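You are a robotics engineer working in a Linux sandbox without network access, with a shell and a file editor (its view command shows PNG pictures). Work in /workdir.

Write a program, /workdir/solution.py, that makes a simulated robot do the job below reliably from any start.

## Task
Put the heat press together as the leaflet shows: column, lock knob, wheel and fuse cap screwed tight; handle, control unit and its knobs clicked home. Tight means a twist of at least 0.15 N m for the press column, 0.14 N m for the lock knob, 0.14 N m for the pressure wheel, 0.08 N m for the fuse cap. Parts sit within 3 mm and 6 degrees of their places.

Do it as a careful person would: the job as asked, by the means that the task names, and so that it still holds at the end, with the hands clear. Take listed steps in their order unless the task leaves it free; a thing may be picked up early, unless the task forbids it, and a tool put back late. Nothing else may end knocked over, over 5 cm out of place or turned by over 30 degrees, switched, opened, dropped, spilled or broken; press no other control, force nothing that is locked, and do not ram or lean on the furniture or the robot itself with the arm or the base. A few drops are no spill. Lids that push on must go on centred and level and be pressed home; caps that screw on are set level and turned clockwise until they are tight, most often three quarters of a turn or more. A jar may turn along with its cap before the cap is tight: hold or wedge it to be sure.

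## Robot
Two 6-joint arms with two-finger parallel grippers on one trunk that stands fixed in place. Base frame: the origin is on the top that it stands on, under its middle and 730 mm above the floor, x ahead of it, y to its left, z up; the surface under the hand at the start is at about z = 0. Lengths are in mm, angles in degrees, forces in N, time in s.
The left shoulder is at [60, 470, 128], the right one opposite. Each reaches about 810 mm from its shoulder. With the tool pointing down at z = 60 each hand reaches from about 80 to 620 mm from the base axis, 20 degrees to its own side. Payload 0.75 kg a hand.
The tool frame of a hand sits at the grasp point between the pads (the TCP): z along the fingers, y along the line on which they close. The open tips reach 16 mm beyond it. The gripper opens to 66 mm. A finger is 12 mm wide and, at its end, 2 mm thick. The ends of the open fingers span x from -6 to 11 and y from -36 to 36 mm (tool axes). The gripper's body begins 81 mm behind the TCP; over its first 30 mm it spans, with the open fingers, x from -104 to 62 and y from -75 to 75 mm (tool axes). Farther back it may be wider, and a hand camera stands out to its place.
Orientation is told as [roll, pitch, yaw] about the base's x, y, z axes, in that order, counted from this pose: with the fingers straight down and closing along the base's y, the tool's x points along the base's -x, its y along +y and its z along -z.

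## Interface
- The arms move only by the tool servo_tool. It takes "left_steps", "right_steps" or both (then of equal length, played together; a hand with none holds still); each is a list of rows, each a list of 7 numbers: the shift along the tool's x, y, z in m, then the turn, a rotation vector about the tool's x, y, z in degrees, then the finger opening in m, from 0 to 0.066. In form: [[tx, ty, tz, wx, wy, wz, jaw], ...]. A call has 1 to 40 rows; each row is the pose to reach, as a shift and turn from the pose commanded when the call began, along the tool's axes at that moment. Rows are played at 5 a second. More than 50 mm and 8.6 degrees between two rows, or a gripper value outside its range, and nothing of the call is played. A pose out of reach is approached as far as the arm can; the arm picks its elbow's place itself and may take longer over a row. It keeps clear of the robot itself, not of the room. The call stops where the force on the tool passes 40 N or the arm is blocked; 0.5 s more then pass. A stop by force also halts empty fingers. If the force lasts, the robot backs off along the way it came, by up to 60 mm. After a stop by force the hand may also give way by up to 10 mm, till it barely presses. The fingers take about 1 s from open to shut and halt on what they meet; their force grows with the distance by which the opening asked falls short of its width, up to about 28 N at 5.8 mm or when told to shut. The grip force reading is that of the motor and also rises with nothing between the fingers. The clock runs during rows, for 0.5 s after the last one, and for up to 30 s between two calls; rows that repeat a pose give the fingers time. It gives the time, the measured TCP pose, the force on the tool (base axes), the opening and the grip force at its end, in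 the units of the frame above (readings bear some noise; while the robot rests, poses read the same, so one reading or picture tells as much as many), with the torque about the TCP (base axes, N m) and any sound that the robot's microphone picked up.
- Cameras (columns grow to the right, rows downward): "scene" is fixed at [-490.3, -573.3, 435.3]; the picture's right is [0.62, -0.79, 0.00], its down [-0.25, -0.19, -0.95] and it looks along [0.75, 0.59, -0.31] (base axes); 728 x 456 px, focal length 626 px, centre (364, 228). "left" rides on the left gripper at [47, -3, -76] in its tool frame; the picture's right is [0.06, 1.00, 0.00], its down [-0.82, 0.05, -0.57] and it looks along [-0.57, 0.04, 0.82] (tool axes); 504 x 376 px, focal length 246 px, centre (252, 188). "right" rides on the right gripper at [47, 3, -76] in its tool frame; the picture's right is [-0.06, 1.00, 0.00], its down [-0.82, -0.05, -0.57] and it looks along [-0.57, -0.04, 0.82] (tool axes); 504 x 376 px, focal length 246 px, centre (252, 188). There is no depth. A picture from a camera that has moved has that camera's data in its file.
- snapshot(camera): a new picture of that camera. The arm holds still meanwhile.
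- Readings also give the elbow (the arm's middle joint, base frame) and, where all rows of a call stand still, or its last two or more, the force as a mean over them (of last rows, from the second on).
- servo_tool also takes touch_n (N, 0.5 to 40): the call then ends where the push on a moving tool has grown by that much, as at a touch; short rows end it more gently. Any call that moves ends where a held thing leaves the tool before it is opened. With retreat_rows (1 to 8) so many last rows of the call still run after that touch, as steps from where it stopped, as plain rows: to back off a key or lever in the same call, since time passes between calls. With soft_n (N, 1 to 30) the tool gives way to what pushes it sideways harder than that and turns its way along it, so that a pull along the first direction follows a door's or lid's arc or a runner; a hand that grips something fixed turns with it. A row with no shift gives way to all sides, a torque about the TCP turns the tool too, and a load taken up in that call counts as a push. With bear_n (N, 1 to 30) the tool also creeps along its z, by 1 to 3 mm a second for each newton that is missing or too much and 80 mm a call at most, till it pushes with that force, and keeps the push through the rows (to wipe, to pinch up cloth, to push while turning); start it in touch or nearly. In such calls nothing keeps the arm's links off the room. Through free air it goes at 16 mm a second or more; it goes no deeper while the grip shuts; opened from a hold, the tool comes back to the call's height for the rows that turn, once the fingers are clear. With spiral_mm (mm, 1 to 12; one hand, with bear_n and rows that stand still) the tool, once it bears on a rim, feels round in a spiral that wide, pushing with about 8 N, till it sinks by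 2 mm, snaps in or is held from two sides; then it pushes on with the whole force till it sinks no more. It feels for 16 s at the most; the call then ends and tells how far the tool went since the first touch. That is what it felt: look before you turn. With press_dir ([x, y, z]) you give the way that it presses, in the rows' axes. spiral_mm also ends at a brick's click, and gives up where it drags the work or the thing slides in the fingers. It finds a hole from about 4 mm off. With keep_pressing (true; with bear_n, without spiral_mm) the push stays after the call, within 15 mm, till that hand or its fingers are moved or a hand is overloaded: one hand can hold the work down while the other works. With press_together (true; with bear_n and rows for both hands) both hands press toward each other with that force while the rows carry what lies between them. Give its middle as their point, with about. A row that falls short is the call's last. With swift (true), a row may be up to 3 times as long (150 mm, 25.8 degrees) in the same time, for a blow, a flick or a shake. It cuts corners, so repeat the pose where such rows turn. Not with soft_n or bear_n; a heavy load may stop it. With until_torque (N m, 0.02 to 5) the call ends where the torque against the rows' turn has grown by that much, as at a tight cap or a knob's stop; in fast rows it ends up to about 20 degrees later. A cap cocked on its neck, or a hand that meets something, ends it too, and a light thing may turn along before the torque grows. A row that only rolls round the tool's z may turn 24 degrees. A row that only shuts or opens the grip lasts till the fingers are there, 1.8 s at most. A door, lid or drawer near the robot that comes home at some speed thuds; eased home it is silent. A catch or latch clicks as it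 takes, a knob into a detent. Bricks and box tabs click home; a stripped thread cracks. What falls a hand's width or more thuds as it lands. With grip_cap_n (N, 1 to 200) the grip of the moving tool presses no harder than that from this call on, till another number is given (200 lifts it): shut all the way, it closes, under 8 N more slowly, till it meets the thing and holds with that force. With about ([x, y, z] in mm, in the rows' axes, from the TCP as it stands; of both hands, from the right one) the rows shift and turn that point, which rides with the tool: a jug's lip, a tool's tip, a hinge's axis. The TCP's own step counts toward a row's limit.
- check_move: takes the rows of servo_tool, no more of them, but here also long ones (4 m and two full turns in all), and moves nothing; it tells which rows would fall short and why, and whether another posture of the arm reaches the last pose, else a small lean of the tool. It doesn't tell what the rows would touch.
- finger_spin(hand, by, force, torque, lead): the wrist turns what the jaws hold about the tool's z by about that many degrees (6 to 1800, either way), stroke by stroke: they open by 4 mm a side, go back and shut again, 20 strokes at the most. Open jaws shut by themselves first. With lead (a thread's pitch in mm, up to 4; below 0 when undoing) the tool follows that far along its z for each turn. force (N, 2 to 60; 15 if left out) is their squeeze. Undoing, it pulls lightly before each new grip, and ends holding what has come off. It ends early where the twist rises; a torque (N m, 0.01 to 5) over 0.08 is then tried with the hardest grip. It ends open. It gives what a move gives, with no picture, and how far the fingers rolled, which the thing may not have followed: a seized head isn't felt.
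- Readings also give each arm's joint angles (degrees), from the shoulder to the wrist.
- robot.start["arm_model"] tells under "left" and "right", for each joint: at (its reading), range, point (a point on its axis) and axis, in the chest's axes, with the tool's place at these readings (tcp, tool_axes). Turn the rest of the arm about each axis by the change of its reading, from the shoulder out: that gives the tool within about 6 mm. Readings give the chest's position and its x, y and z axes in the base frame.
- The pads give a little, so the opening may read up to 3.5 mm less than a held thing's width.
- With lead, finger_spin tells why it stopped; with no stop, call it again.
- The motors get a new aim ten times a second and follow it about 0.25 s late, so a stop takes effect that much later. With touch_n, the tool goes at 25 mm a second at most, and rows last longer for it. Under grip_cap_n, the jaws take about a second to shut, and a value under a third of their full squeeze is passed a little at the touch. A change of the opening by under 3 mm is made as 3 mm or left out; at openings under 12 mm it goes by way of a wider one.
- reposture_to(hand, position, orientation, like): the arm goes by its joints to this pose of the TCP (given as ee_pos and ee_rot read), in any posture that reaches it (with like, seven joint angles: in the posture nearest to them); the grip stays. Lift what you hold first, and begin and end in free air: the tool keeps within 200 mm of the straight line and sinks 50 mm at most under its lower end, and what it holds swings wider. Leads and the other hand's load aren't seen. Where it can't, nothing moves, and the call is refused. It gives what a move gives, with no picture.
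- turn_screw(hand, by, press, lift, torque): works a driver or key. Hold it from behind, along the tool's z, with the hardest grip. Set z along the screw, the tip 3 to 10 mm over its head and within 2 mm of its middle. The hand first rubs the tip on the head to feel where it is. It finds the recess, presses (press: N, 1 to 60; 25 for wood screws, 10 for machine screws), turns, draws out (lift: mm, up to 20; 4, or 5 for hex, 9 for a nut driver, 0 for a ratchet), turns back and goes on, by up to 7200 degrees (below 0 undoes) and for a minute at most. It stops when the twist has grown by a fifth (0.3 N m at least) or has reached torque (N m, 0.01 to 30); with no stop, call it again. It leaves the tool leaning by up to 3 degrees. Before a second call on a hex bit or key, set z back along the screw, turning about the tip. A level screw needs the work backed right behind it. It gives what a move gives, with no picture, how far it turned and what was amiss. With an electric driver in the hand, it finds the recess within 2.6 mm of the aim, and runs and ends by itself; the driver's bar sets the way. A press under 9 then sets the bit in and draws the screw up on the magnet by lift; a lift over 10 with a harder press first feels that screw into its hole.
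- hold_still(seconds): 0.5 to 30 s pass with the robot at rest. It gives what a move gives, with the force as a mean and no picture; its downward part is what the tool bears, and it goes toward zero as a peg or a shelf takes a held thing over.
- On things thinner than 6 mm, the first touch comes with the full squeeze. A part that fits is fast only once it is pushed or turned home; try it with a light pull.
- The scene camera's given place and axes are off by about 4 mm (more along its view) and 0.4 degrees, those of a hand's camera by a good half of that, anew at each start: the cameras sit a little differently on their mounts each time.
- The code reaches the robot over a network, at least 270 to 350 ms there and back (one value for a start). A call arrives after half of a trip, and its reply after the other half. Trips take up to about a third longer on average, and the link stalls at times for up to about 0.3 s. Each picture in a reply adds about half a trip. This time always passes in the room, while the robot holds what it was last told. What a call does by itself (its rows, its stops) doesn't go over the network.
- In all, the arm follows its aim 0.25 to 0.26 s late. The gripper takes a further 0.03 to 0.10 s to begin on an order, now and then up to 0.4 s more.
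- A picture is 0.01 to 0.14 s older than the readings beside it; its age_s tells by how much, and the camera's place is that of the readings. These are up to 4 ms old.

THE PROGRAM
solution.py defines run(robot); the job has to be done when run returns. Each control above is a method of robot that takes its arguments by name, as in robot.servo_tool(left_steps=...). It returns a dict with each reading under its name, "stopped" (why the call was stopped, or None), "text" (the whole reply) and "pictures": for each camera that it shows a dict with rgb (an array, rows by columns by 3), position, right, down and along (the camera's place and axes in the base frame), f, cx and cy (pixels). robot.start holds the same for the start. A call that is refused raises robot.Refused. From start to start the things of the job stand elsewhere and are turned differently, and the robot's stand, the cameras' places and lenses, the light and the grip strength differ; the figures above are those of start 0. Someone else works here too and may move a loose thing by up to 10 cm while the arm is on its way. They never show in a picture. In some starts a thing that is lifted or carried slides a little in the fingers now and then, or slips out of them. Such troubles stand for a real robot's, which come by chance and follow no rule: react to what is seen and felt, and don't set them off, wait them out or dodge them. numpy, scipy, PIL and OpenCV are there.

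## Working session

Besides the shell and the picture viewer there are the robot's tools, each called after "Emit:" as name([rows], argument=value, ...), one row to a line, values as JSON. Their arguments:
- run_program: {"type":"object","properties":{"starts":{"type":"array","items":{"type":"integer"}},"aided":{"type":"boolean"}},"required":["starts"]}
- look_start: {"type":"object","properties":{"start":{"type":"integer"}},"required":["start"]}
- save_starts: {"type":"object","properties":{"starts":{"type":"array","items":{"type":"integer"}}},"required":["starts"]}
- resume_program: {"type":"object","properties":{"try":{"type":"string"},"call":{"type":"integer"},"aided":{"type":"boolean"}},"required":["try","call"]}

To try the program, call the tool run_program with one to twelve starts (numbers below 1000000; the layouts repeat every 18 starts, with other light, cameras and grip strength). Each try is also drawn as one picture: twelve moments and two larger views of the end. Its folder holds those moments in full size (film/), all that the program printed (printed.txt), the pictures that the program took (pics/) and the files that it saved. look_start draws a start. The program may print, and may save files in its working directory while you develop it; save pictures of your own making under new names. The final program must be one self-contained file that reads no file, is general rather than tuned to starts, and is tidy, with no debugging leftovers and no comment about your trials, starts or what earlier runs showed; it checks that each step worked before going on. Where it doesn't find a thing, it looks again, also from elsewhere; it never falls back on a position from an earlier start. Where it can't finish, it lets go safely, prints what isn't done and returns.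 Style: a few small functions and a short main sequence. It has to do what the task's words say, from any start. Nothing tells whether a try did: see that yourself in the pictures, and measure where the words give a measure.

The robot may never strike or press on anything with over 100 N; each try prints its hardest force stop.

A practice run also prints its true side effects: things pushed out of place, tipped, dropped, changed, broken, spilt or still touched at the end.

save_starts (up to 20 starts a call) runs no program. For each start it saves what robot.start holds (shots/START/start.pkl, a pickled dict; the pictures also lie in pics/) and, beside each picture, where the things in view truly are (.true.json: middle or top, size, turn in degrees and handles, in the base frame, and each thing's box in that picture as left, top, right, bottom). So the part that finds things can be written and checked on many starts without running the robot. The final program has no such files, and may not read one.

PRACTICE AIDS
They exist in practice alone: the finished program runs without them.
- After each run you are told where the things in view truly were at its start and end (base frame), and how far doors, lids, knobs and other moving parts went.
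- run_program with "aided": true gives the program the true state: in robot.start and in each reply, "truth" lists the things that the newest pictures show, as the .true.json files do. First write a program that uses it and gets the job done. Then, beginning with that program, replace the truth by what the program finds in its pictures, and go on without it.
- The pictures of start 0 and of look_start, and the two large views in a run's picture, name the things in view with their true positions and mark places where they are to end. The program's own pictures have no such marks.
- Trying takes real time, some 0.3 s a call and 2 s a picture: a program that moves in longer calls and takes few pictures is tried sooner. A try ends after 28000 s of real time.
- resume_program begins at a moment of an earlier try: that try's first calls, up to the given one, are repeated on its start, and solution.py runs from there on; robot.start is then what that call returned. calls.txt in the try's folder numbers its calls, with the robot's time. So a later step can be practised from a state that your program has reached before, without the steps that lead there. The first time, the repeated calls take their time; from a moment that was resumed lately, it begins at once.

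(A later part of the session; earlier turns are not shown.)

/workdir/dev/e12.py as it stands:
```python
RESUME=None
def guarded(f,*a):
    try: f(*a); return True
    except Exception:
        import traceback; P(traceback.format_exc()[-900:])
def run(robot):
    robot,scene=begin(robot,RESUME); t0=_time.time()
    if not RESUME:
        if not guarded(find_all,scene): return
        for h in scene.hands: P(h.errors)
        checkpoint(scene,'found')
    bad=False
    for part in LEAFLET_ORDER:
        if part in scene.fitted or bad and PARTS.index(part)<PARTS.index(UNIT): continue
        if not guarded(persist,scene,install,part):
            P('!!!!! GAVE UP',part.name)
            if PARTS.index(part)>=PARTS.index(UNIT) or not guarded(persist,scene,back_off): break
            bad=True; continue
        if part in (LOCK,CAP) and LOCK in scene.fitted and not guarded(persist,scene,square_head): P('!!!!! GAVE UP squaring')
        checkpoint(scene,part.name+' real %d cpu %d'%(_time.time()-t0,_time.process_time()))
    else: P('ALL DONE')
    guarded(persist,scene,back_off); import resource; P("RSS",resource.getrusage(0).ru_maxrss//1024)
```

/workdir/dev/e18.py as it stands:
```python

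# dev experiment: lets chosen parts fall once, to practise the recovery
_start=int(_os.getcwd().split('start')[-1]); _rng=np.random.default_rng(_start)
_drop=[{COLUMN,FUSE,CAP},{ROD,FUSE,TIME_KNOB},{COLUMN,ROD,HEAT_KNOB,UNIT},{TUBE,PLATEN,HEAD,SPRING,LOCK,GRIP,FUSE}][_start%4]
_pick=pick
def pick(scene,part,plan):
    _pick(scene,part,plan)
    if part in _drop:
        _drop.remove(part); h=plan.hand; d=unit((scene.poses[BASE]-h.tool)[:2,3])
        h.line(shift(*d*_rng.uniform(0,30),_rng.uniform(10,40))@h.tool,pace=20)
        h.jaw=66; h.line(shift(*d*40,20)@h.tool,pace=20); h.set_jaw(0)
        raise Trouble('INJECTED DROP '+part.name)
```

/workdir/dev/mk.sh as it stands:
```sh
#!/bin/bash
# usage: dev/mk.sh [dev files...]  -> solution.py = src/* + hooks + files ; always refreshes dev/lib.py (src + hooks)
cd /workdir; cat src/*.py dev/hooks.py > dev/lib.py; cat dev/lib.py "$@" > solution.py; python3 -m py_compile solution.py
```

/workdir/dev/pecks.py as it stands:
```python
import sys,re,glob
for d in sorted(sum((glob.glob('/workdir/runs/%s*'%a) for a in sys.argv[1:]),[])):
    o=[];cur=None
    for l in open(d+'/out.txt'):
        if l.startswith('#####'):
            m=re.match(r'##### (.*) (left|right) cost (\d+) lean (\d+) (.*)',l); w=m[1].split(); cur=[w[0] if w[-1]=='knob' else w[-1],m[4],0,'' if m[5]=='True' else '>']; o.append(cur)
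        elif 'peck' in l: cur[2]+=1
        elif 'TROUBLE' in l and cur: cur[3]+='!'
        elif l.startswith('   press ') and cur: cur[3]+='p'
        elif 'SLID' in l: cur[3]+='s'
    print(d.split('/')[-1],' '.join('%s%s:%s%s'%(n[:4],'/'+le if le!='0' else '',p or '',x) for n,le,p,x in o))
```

```bash
cd /workdir; dev/mk.sh dev/e12.py dev/e18.py; cat dev/pushes.py | head -30; python3 dev/pushes.py fuse 044 | cut -c1-260; python3 dev/pecks.py 044 | cut -c1-200
```

```text
import sys,re,glob
# dev/pushes.py 'part regex' RUNS : compact push log per attempt
for d in sorted(sum((glob.glob('/workdir/runs/%s*'%a) for a in sys.argv[2:]),[])):
    on=False;o='';k=0
    for l in open(d+'/out.txt'):
        if l.startswith('#####'):
            on=bool(re.match('##### (%s) (left|right)'%sys.argv[1],l)) and l.split()[-1]=='True'
            if on: o+=' #%s/%s'%(l.split()[1],l.split()[-2])
        elif not on: continue
        elif l.startswith('   push'):
            v=[float(x) for x in re.findall(r'-?\d+\.?\d*',l)]; o+=(' |' if v[2]==-4 and v[0]==0==v[1] else '')+' %.0f'%v[8]+('(%.0f)'%(v[6]**2+v[7]**2)**.5 if v[6]**2+v[7]**2>2.2 else '')
        elif l.startswith('   press '): o+=' PRESS'+l.split()[-1]
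        elif l.startswith('   home'): o+=' =%s %.0f'%('Y' if 'True' in l else 'N',float(l.split()[-1]))
        elif 'peck' in l: o+=' p'+l.split()[4]
        elif 'snap' in l and 'heard' in l: o+=' SNAP'
        elif 'stopped' in l: o+=' STOP'
    print(d.split('/')[-1].replace('_start',':'),o[:900])
044:54  #fuse/40 p1.0 | 15 14(2) 14(2) 12(2) 12(2) 10(2) 10(2) 8(2) 7(2) 6(2) 6(2) PRESS0 | 26(2) 21(2) 20(2) 20(2) 20(2) 20(2) 20(2) 20(2) 19(2) 19(2) 16(3) 14(3) 12(3) 11(3) 6(3) 2(4) STOP | 26 23 18 15 10 6 2 2 2 2 =N 1
044:55  #fuse/30 p3.2 STOP p-2.3 | 12 12(2) 11(2) 10(5) 9(4) 9(4) 8(4) 8(4) PRESS0 | 28 24(2) 22 22 22 22 22 22 22 22 21(2) STOP | 28 25 22 21 21 21 =N 20 PRESS0 | 27(2) 23 21 21 21 20(2) 20(2) 17(2) 17(2) 16 16(2) 15(2) 14(2) 12(2) 10(2) 8(3) 5(3) 1(3) STOP |
044:56  #fuse/30 p0.9 | 15 14 14 12(1) 12(1) 10(2) 10(2) 7(2) 7(3) 4(3) 2(3) 1(3) 0(3) PRESS0 | 25 20 18 18 18 17 17 17 17 8(2) 2(2) 2(2) 2(2) STOP | 25 20 14 9 4 2 2 2 2 =N 1
044:59  #fuse/0 p1.5 | 16 14 13 12 11 10 9 9 8 7 7 PRESS0 | 27 23 19 19 19 19 17 17 16 15 14 11 8 5 2 2 2 STOP | 26 23 19 14 11 8 3 2 2 2 2 =N 1
044:62  #fuse/10 p1.5 | 16 15 14(2) 13(2) 10(2) 7(2) 5 2 0 0 0 -0 PRESS10 | 24(3) 16(3) 12 12 10 10 8 8 6 6 4 3 2 2 2 2 2 STOP | 22(4) 15(2) 10 2(2) 2 2 2 =N 2
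044:63  #fuse/10 p2.3 p-0.2 | 14(2) 14(2) 14(2) 13(2) 12 11 10 8 6 5 4 4 3 2 1 0 PRESS10 | 22(3) 16(3) 13(2) 13(2) 13(2) 13(2) 13(2) 12 11(2) 11(2) 10(2) 8(2) 8(2) 4(2) 2(2) 2(2) STOP | 23(3) 17(3) 11(2) 3(2) 2(2) 2(2) 2(2) 2(2) =N 1
044:65  #fuse/40 p1.9 | 15 15 13 13 13 9(3) 9(3) 8(3) 8(3) 7(3) 6(2) 6(2) PRESS10 | 23(4) 21(3) 20(3) 20(2) 20(2) 20 20 20 20(2) 19(2) 19(2) 8(5) STOP | 26(3) 20(2) 11(2) 6 2(2) 2(2) 2(2) 2 =N 1
044:68  #fuse/20 p1.9 | 16 15 15 14 13(2) 13(2) 10(4) 10(3) 7(3) 6(3) PRESS10 | 23(5) 21 21 21 21 21 20 20 19(2) 19(2) 18(2) 18(3) 17(2) 16(3) 14(3) 13(3) 7(3) 1(4) STOP | 22(5) 16(3) 11 8 3 1 1 1 1 =N 1
044:70  #fuse/0 p0.1 | 14 13 13 13 11 10 10 9 8 7 6 4 3 1 -1 PRESS0 | 26(3) 22(2) 19 15 12 11 11 11 10 10 8 7 6 6 3 2 2 1 1 STOP | 26 21(2) 17 13 9 4 2 2 2 2 =N 1
044:71  #fuse/10 p0.9 | 15 15 14 13 13 11 10 9 7 4 2 -1 PRESS0 | 25 20 16 11 11 11 9 9 6 5 1 1 1 1 1 1 STOP | 25 18 12 7 3 2 2 1 1 =N 1
044_start54 colu:1 tube:1 plat:1 pad:1 head:1 spri:1s arm:3 whee/10:! whee/20:1s lock:1s rod/30:1 grip/40:1s unit:> unit:> unit/30:2p fuse/40:1p time/30:1 heat/30:1s cap/40:1
044_start55 colu:1s tube/10:1 plat:1 pad:1 head:1 spri:1s arm:2 whee/50:1 lock/40:! lock/40:1s rod/50:1 grip/110:> grip/60:1s unit/40:2sp fuse/30:2p!p time/40:1s heat/10:1 cap/30:1s
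044_start56 colu:1 tube:1 plat:1 pad:1 head/10:1 spri/10:1s arm:2 whee/10:1 lock/30:1 rod/20:1 grip/50:1 unit:> unit/30:> unit:! unit:1 fuse/30:1p time/20:1 heat/20:1 cap:> cap:1
044_start59 colu/20:1 tube/30:1 plat:1 pad:1 head:1 spri:1s arm/10:2 whee/30:1 lock:1s rod/20:1 grip/100:> grip/60:1 unit/10:1 fuse:1sp time/10:1 heat/20:1 cap:1
044_start62 colu:1 tube/10:1 plat:1 pad:1 head:1 spri:1s arm:2 whee/40:1 lock/50:1ss rod/50:1 grip/80:1s unit:1 fuse/10:1p time:1 heat:1 cap/10:1p
044_start63 colu:1s tube/10:1 plat:1 pad:1 head:1 spri:1s arm:2 whee/20:1 lock/50:1s rod/40:1 grip/90:> grip/60:1 unit:1 fuse/10:2p time:1 heat:1 cap:1
044_start65 colu:1 tube:1 plat/30:1 pad:1 head/10:1 spri/20:1 arm:3 whee/20:1 lock/30:1 rod/20:3ss grip/70:1 unit:> unit/40:3 fuse/40:1p time/30:1 heat/10:1s cap/30:1
044_start68 colu:1 tube:1 plat:1 pad:1 head/10:1 spri/10:1s arm:2 whee:1 lock/30:1 rod/20:1 grip/50:1 unit/10:1s fuse/20:1p time/10:1p heat/10:1 cap/20:1
044_start70 colu/30:1s tube/30:2 plat:1 pad:! pad:1 head:1 spri:1 arm/20:3 whee/20:1!!!!! unit:1 fuse:1p time:1 heat:1 cap/20:1s
044_start71 colu:1s tube:1 plat:1 pad:1 head/10:1 spri/10:1 arm:2 whee/20:1 lock/40:2 rod/30:1 grip/80:1s unit:> unit:> unit:1 fuse:>s fuse/10:1p time/30:1 heat/30:1p cap:> cap:1
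```

```bash
cd /workdir && (timeout 560 python3 dev/det.py 045_start36 045_start39 045_start40 045_start42 041_start44 > /tmp/d1.txt 2>&1 &) ; timeout 560 python3 dev/det.py 041_start46 041_start48 037_start53 041_start49 041_start51 > /tmp/d2.txt 2>&1; sleep 10; cut -c1-200 /tmp/d1.txt /tmp/d2.txt
```

```text
045_start36 rough 0.89 [-5. 12.] cal True 9 gauge [-2.03  4.07  0.11  0.06 -0.   -0.32] 12s
   69s
045_start39 rough 0.88 [ -1. -13.] cal True 10 gauge [ 7.66 -4.87  0.17 -0.12 -0.13 -0.06] 12s
   True (array([ 316., -911.,   -1.]), 0) lower platen: 0.31 s0.69 q0.44 (402 -552) L90 | 0.28 s0.69 q0.40 (402 -552) L-90 | 0.27 s0.65 q0.41 (458 -554) L90
   66s
045_start40 rough 0.91 [-16.  -7.] cal True 10 gauge [ 3.64  0.38  0.15 -0.05 -0.15 -0.31] 11s
   True (array([ -57., -558.,   13.]), 90) lower platen: 0.14 s0.33 q0.44 (400 172) U6 | 0.13 s0.38 q0.33 (376 168) U6 | 0.11 s0.21 q0.51 (174 -118) L-0
   70s
045_start42 rough 1.17 [-2.  4.] cal True 10 gauge [-1.62  0.81  0.15 -0.09 -0.09 -0.29] 11s
   66s
041_start44 rough 0.86 [16.  2.] cal True 10 gauge [ 0.98  3.07  0.16 -0.04  0.01  0.36] 12s
   True (array([ 0., -2.,  0.]), 1) handle grip: 0.55 s0.79 q0.70 (220 -102) L-76 | 0.51 s0.79 q0.65 (220 -102) L104 | 0.23 s0.49 q0.47 (214 -86) U0
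   67s
041_start46 rough 0.90 [-20.  -1.] cal True 10 gauge [0.42 6.1  0.17 0.15 0.01 0.09] 13s
   True (array([ 1., -1.,  0.]), 1) handle grip: 0.64 s0.88 q0.73 (214 -246) L-172 | 0.59 s0.88 q0.67 (214 -246) L8 | 0.06 s0.72 q0.09 (282 -318) U0
   74s
041_start48 rough 0.95 [  7. -22.] cal True 10 gauge [-6.2   5.89  0.09 -0.01 -0.14  0.05] 13s
   70s
037_start53 rough 0.73 [ 8. -8.] cal True 10 gauge [-4.64 -3.43  0.1   0.04  0.01 -0.61] 20s
   True (array([-1.,  1.,  0.]), -11) lock knob: 0.64 s0.97 q0.66 (170 -172) U0 | 0.32 s0.77 q0.42 (230 -300) U0 | 0.26 s0.56 q0.46 (232 -300) L72
   79s
041_start49 rough 0.95 [-10.  -2.] cal True 10 gauge [-6.02  0.87  0.19  0.02  0.09  0.13] 10s
   66s
041_start51 rough 0.95 [  9. -18.] cal True 10 gauge [-1.51  0.91  0.13 -0.1  -0.05  0.31] 12s
   69s
```

```bash
cd /workdir; wc -l src/*.py; ls runs | tail -30
```

```text
  126 src/a_geom.py
   63 src/b_shape.py
  128 src/c_parts.py
  219 src/d_fit.py
  251 src/e_hand.py
  117 src/f_scene.py
  305 src/g_plan.py
  246 src/h_work.py
  258 src/i_find.py
   98 src/j_main.py
 1811 total
041_start42
041_start43
041_start44
041_start45
041_start46
041_start48
041_start49
041_start51
042_start45
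043_start45
044_start54
044_start55
044_start56
044_start59
044_start62
044_start63
044_start65
044_start68
044_start70
044_start71
045_start36
045_start37
045_start38
045_start39
045_start40
045_start41
045_start42
045_start43
045_start45
045_start52
```

```bash
cd /workdir; cat src/f_scene.py
```

```text
# ---------------------------------------------------------------- where things are

SIGHT_SIGMAS = (.25, .25, .4, .2, .2, .15)


class Scene:
    """The parts' poses and the arms' errors, kept together in one Kalman filter."""

    def __init__(self, robot):
        self.hands = left, right = [Hand(robot, side) for side in SIGN]
        left.other, right.other = right, left
        self.poses, self.fixtures, self.fitted = {}, [(ROOM, np.eye(4))], [BASE]
        self.in_stand, self.fast = {part for part in PARTS if part.stand}, set()
        self.slots = {hand: 18 * k + np.arange(18) for k, hand in enumerate(self.hands)}
        self.slots.update({part: 36 + 6 * k + np.arange(6) for k, part in enumerate(PARTS)})
        self.covariance = np.diag(np.r_[ERROR_SIGMAS, ERROR_SIGMAS, np.zeros(6 * len(PARTS))] ** 2)

    def shape(self, part):
        return part.shape + list(part.stand) * (part in self.in_stand)

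    def placed(self, but=None):
        return self.fixtures + [(self.shape(part), frame)
                                for part, frame in self.poses.items() if part is not but]

    def loosen(self, thing, covariance):
        self.covariance[np.ix_(self.slots[thing], self.slots[thing])] += covariance

    def put(self, part, frame, sigmas):
        """Takes a part to be at a pose, whatever was known of it before."""
        self.poses[part] = frame
        self.covariance[self.slots[part]] = self.covariance[:, self.slots[part]] = 0
        self.loosen(part, spread(sigmas, frame))

    def shake(self, parts, pivot, sigmas):
        """Allows for the parts having slid and turned about the pivot as one."""
        effect = np.zeros((len(self.covariance), 3))
        for part in parts:
            frame = self.poses[part]
            moves = np.vstack([np.eye(6)[:2], np.r_[np.cross(UP, frame[:3, 3] - pivot) * RAD, UP]])
            effect[self.slots[part]] = (moves @ np.kron(np.eye(2), frame[:3, :3])).T * sigmas
        self.covariance += effect @ effect.T

    def disturb(self):
        """After a touch the press may have slid on the table, and its arm swung on the column."""
        self.shake(self.fitted, self.poses[BASE][:3, 3], (1.5, 1.5, .7))
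        if ARM in self.fitted:
            swinging = [part for part in (HEAD, SPRING, ARM, WHEEL, ROD, GRIP) if part in self.fitted]
            self.shake(swinging, self.poses[COLUMN][:3, 3], (.2, .2, 3))
            self.shake([HEAD], self.poses[HEAD][:3, 3], (.3, .3, 3))
        elif HEAD in self.fitted:
            self.shake([HEAD], self.poses[HEAD][:3, 3], (1.5, 1.5, 1))

    def seat(self, part):
        """Where a part belongs, going by where the parts that carry it are now."""
        frame = self.poses[part.carrier] @ part.seat
        place, along = frame[:3, 3], frame[:3, 0]
        if part is ARM:
            column, post = (apply(self.poses[each], each.top - 15 * UP)[:2] for each in (COLUMN, HEAD))
            along = unit(column - post)
            place = np.r_[column - ARM_HOLE[0] * along, place[2]]
        return pose(place) @ turn(z=heading(along))

    def miss(self, part):
        """The twist from a part's seat to where it is."""
        frame = inverse(self.seat(part)) @ self.poses[part]
        spin = turn(z=-heading(frame[:3, 0])) if part.turns > 4 else \
            max(part.spins, key=lambda spin: np.trace(frame @ spin))
        return to_twist(frame @ spin)

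    def correct(self, jacobian, doubt, guess, result):
        """Spreads what a fit found over all that is estimated."""
        gain = np.linalg.solve(doubt, jacobian @ self.covariance).T
        step = gain @ to_twist(inverse(guess) @ result.pose)
        left = np.linalg.inv(np.linalg.inv(doubt) + result.information)
        self.covariance -= gain @ (doubt - left) @ gain.T
        self.covariance = (self.covariance + self.covariance.T) / 2
        for hand in self.hands:
            hand.errors = hand.errors + step[self.slots[hand]]
        for part, frame in self.poses.items():
            self.poses[part] = frame @ from_twist(step[self.slots[part]])

    def sight_fingers(self, view):
        """Fixes the camera's place on the gripper from where the picture shows the fingertips."""
        hand, tool = view.hand, view.tool
        view.hidden[:] = 1
        view.hidden[90:215, 100:-100] = 0
        jacobian = np.zeros((6, len(self.covariance)))
        jacobian[:, self.slots[hand][12:]] = -hand.error_jacobian(view.q, tool)[:, 12:]
        doubt = jacobian @ self.covariance @ jacobian.T + spread((.3, .3, .4, .2, .2, .2))
        fingers = [finger(side, view.opening) for side in (1, -1)]
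        result = max((fit(view, fingers, pose(depth * view.camera[:3, 2]) @ tool, doubt) for depth in range(-8, 9, 4)),
                     key=lambda each: each.quality)
        if result.quality > .8:
            self.correct(jacobian, doubt, tool, result)
        view.hidden = view.finger_mask()

    def sight(self, view, part, learn=True):
        """Looks for a part near where it should be and, if it is there, learns from that."""
        hand, guess = view.hand, self.poses[part]
        jacobian = np.zeros((6, len(self.covariance)))
        jacobian[:, self.slots[part]] = np.eye(6)
        jacobian[:, self.slots[hand]] = -hand.error_jacobian(view.q, guess)
        eye = (inverse(guess) @ view.camera)[:3, 3]
        depth = np.r_[eye * norm(eye) * .6 / (view.focal * max(part.size[0], 20)), 0, 0, 0]
        doubt = jacobian @ self.covariance @ jacobian.T + spread(SIGHT_SIGMAS) + np.outer(depth, depth)
        others = self.placed(but=part)
        if hand.load:
            others.append((hand.load.shape, view.tool @ hand.grasp))
        result = fit(view, self.shape(part), guess, doubt, others)
        if part is SPRING:      # its coils leave gaps in the outline
            result.quality *= 1.25
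        if result.good and learn:
            self.correct(jacobian, doubt, guess, result)
        if learn: seen(self, view, part, guess, result)  #D
        return result
```

```bash
cd /workdir; cat src/i_find.py
```

```text
# ---------------------------------------------------------------- finding the parts

CHART_SIZE = (320, 620)
CHART_TO_TABLE = np.array([[2., 0, -40], [0, 2, -620], [0, 0, 1]])
CHART_CELLS = np.dstack([*np.indices(CHART_SIZE[::-1])[::-1], np.ones(CHART_SIZE[::-1])])
TELLING_COLOURS = ["teal", "black", "red", "blue", "orange", "gold", "wood"]
SEARCH_ORDER = [*TRAYS, ARM, PAD, HEAD, WHEEL, COLUMN, ROD, FUSE, TUBE, UNIT, PLATEN, TIME_KNOB, HEAT_KNOB,
                SPRING, LOCK, GRIP, CAP]       # what is found is no longer mistaken for a later one
# The deviations of a part that rests level, and of one that may rest on an edge.
LEVEL, ASKEW = (3, 3, .4, .2, .2, 4), (3, 3, 3, 7, 7, 4)
FLOORS = [part.shape[0] for part in (BASE, *TRAYS)]


def colour_share(tints, colour):
    """From 0 to 1, how much rather each tint is this colour than another."""
    light, red, blue = cv2.split(tints)
    if colour == "mirror":      # it has no colour, but it stands out from the ground
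        grey = (200 * light - 240).clip(0, 255).astype(np.uint8)
        return np.tanh(cv2.absdiff(grey, cv2.medianBlur(grey, 31)) / np.float32(10)) ** 2
    if colour not in TELLING_COLOURS:
        return 0 * light
    likeness = [np.exp(-30 * np.sqrt((light - a) ** 2 + (red - b) ** 2 + (blue - c) ** 2))
                for a, b, c in tint([COLOURS[name] for name in (*TELLING_COLOURS, "pale")])]
    return likeness[TELLING_COLOURS.index(colour)] / sum(likeness)


def unexplained(scene, view):
    """The pixels that show neither the fingers nor a thing that is known, unless it is a bare floor."""
    covered, to_camera = view.hidden.copy(), inverse(view.camera)
    for shape, frame in scene.placed():
        for solid in shape:
            corners = apply(to_camera @ frame, np.linspace(solid.edges[:, :3], solid.edges[:, 3:6], 9).reshape(-1, 3))
            if len(corners := corners[corners[:, 2] > 20]):
                outline = cv2.convexHull(view.pixels(corners).round().astype(np.int32))
                cv2.polylines(covered, [outline], True, 1, 5)
                if solid not in FLOORS:
                    cv2.fillConvexPoly(covered, outline, 1)
    return 1 - covered


def chart(scene, views, height, colour):
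    """What the views agree on in the level plane at a height: a colour, and the run of edges."""
    total, weights = 0, .3
    for view in views:
        lens = np.vstack([np.c_[view.focal * np.eye(2), view.centre], UP])
        plane = lens @ (inverse(view.camera) @ shift(z=height))[:3, [0, 1, 3]] @ CHART_TO_TABLE
        image, usable = (cv2.warpPerspective(each, np.linalg.inv(plane), CHART_SIZE)
                         for each in (view.image, unexplained(scene, view)))
        depth, tints = (CHART_CELLS @ plane[2]).astype(np.float32), tint(image)
        weight = cv2.erode(usable, np.ones((3, 3))) * (depth > 0) / (1 + np.square(depth / 450) ** 2)
        dx, dy = (cv2.Sobel(tints, -1, *order) / 4 for order in ((1, 0), (0, 1)))
        xx, xy, yy = channel_sum(dx * dx), channel_sum(dx * dy), channel_sum(dy * dy)
        runs = [xx - yy, 2 * xy] / (xx + yy + 6e-4)
        total, weights = total + weight * [colour_share(tints, colour), *runs], weights + weight
    return total / weights


def stencils(outline):
    """The patterns that a thing with this outline leaves in the three layers of a chart."""
    half = int(norm(outline, axis=1).max() / 2) + 5
    inside = np.zeros((8 * half + 4,) * 2, np.float32)
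    cv2.fillConvexPoly(inside, cv2.convexHull((2 * outline + 4 * half + 1.5).round().astype(np.int32)), 1)
    inside = cv2.resize(inside, None, fx=.25, fy=.25, interpolation=cv2.INTER_AREA)
    around = cv2.dilate(inside, cv2.getStructuringElement(cv2.MORPH_ELLIPSE, (7, 7))) - inside
    dy, dx = np.gradient(cv2.GaussianBlur(inside, (0, 0), .8))
    runs = np.array([dx * dx - dy * dy, 2 * dx * dy]) / (dx * dx + dy * dy).sum()
    return inside / inside.sum() - around / around.sum(), *runs


def likely_places(scene, views, shape, attitude, free):
    """Where and how turned a shape in some attitude matches the chart best, with the scores."""
    main = max(shape, key=lambda solid: np.ptp(solid.corners, axis=0).prod())
    _, y, z = apply(attitude, main.corners).T
    layers = chart(scene, views, z[y > y.max() - .01].max() + 2, main.colour)
    corners = apply(attitude, np.vstack([solid.corners for solid in shape if solid.colour == main.colour]))
    radius = norm(corners[:, :2], axis=1).max()
    yaws = np.arange(0, 180, np.clip(220 // radius, 2, 15)) if radius > 1.1 * corners[:, 1].max() else [0]
    scores = np.array([sum(cv2.filter2D(layer, -1, stencil) for layer, stencil in
                           zip(layers, stencils(apply(turn(z=yaw), corners)[:, :2]))) for yaw in yaws])
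    best = scores.max(0) * free
    peaks = (best == cv2.dilate(best, np.ones((15, 15)))) & (best > max(.25, .6 * best.max()))
    for row, column in sorted(zip(*np.nonzero(peaks)), key=lambda cell: -best[cell])[:6]:
        x, y, _ = CHART_TO_TABLE @ (column, row, 1)
        yield best[row, column], shift(x, y) @ turn(z=yaws[scores[:, row, column].argmax()])


def guesses(scene, part, views):
    """Poses at which the views suggest a part, each with its score and its deviations."""
    relief, shape = Relief(scene), part.stand if part in scene.in_stand else part.shape
    free = (relief.under(CHART_CELLS.reshape(-1, 3) @ CHART_TO_TABLE.T) < 26).reshape(CHART_SIZE[::-1])
    loose = part in LEAFLET_ORDER and part not in scene.in_stand
    for attitude in attitudes(part)[:3 if loose else 1]:
        lying = attitude[2, 2] < .5
        for score, place in likely_places(scene, views, shape, attitude, free):
            under, *around = (relief.under(apply(place, k * apply(attitude, part.corners))) for k in (.6, 1.1, 1.3, 1.5))
            floor = np.median([*under[under < 15], 5]) * (part in LEAFLET_ORDER)
            askew = part.turns > 4 and loose and np.ptp(around) > 3
            sigmas = ASKEW if askew else LEVEL
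            ends = part.turns == 1 or (lying and not part.reversible)
            for yaw in range(0, 360, 90 if part is BASE else 180 if ends else 360):
                yield score * (.7 if lying else 1), shift(z=floor) @ place @ turn(z=yaw) @ attitude, sigmas
    for stand in (frame for fixture, frame in scene.fixtures if fixture is part.stand):
        yield .45, stand, (.3, .3, .5, 1, 1, 1)
        yield .35, shift(z=part.stand[0].upper[0, 2]) @ stand, (6, 6, .5, 1, 1, 1)


def best_views(views, part, frame):
    """The views that show some of a part, the most telling first."""
    def worth(view):
        corners = apply(inverse(view.camera) @ frame, part.corners)
        return view.shows(view.pixels(corners)).mean() ** 2 / corners[:, 2].mean()

    return [view for view in sorted(views, key=worth, reverse=True) if worth(view) > 2e-4]


def locate(scene, part, views):
    """Finds a part in the views, wherever and however it rests. Tells whether it is there."""
    def merit(score, frame, sigmas):
        scene.put(part, frame, sigmas)
        fits = [scene.sight(view, part, learn=False) for view in best_views(views, part, frame)[:3]]
        quality = sum(each.quality * each.count for each in fits) / (sum(each.count for each in fits) + 20)
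        judged(part, score, frame, quality)  #D
        stayed = any(norm(apply(frame - each, part.top / 2)) < 10 for each in before)
        return quality * score * (quality > .45) * (1.6 if stayed else 1)

    before = [scene.poses.pop(part)] if part in scene.poses else []
    if not views:
        return False
    options = [(.35, frame, ASKEW if frame[2, 3] > 20 else (2, 2, .5, .5, .5, 2)) for frame in before]
    options += guesses(scene, part, views)
    options = [(merit(*guess), guess) for guess in options]
    scene.poses.pop(part, None)
    best, guess = max(options, key=lambda option: option[0], default=(0, None))
    judged(part)  #D
    if best:
        scene.put(part, *guess[1:])
        for view in best_views(views, part, guess[1])[:3]:
            scene.sight(view, part)
    return best > 0


def locate_anew(scene, parts, views):
    for part in parts:
        scene.poses.pop(part, None)
    for part in parts:
        locate(scene, part, views)


def look_from(scene, hand, tool):
    hand.jaw = 66
    travel(scene, hand, tool)
    return hand.look()


def survey(scene, swivel=0):
    """Views of the whole work area from high above."""
    postures = [np.array([waist, shoulder, elbow, 0, wrist, swivel]) for waist in (15, 45, 75)
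                for shoulder, elbow, wrist in ((-11, 95, 116), (22, 62, 112))]
    return [look_from(scene, hand, hand.frames(q)[-1]) for hand in scene.hands for q in postures]


def close_views(scene, part):
    """Views of a part from nearby, each taken when it is asked for."""
    for hand, tool in viewpoints(scene, apply(scene.poses[part], part.top / 2), 125 + .6 * norm(part.size)):
        yield look_from(scene, hand, tool)


def inspect(scene, part, *others):
    """Sights a part from two sides, and the others along with it. Tells whether it is there."""
    sightings = 0
    for view in islice(close_views(scene, part), 4):
        for other in others[::-1]:
            scene.sight(view, other)
        sightings += scene.sight(view, part).good
        if sightings == 2:
            break
    return sightings > 0


def calibration_views(scene, hand, target):
    """Views of a target with the wrist in very different postures."""
    views = []
    for lean, roll, spin in ((15, 0, 0), (10, 15, -70), (15, -10, -140), (30, -20, 0), (5, -15, 70), (15, 15, 140)):
        for more in range(0, 50, 5):
            tool = facing(hand, target, 270, lean + more, spin, roll)
            if comfortable(hand.posture(tool)) and tool[2, 3] > 160 and tool[0, 3] < 410:
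                views.append(look_from(scene, hand, tool))
                break
    return views


def calibrate(scene, views):
    """Learns the arms' errors and the base's pose from views of it, in two passes."""
    prior = scene.covariance.copy()
    for view in views[::4]:
        scene.sight_fingers(view)
    if not locate(scene, BASE, views):
        return False
    for share in (.3, 1):
        scene.covariance = prior * share
        scene.put(BASE, scene.poses[BASE], (3, 3, .3, .1, .1, 1))
        for view in views[::4]:
            scene.sight_fingers(view)
        found = [view.hand for view in best_views(views, BASE, scene.poses[BASE]) if scene.sight(view, BASE).good]
    return all(found.count(hand) > 2 for hand in scene.hands)


def find_all(scene):
    """Surveys the table, tunes the arms on the base and finds the trays and the loose parts."""
    for swivel in (0, 60, -60):
        views = survey(scene, swivel)
        scene.poses.pop(BASE, None)
        for _, frame, _ in islice(guesses(scene, BASE, views), 1):
            views += [view for hand in scene.hands[::-1] for view in calibration_views(scene, hand, frame[:3, 3])]
        if calibrate(scene, views):
            break
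    else:
        raise Trouble("the base is not to be seen")
    scene.fixtures.append((LEAFLET, shift(y=scene.poses[BASE][1, 3])))
    surveyed(views)  #D
    locate_anew(scene, SEARCH_ORDER, views[:12])
    scene.fixtures += [(TRAY_GUARD, scene.poses[tray]) for tray in TRAYS if tray in scene.poses]


def bore_evidence(scene, view, part, frame):
    """Above 0 if the view shows a dark hole in the underside of a part at this pose, below 0 if it shows none."""
    frame = inverse(view.camera) @ fit(view, part.shape, frame, spread(LEVEL, frame), scene.placed(but=part)).pose
    rings = [view.pixels(apply(frame, bore(diameter).upper)) for diameter in (3, 16)]
    middle, around = (np.median(channel_sum(sample(view.image, ring[None]))) for ring in rings)
    return (.55 - middle / (around + 1)) * (angle_between(frame[:3, 2], frame[:3, 3]) < 65 and view.shows(rings[0]).all())


def tell_ends(scene, part, views):
    """Sees by its bore which way round a knob rests, since its outline hardly tells."""
    for view in views:
        frame = scene.poses[part]
        evidence = bore_evidence(scene, view, part, frame) - bore_evidence(scene, view, part, frame @ part.upended)
        if evidence < -.1:
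            P("   UPENDED", evidence)  #D
            scene.put(part, frame @ part.upended, LEVEL)
            scene.sight(view, part)
        if abs(evidence) > .1:
            return


def find(scene, part):
    """Makes sure from nearby where a part is; if it has gone, surveys the table for it and for its like."""
    alike = [each for each in SEARCH_ORDER if each not in scene.fitted and each.shape[0].colour == part.shape[0].colour]
    for swivel in (0, 70, -70, 140, None):
        if part in scene.poses and locate(scene, part, views := list(islice(close_views(scene, part), 2))):
            if part in KNOBS:
                tell_ends(scene, part, chain(views, islice(close_views(scene, part), 6)))
            return
        if swivel is not None:
            locate_anew(scene, alike, survey(scene, swivel))
    raise Trouble(f"the {part.name} is not to be seen")
```

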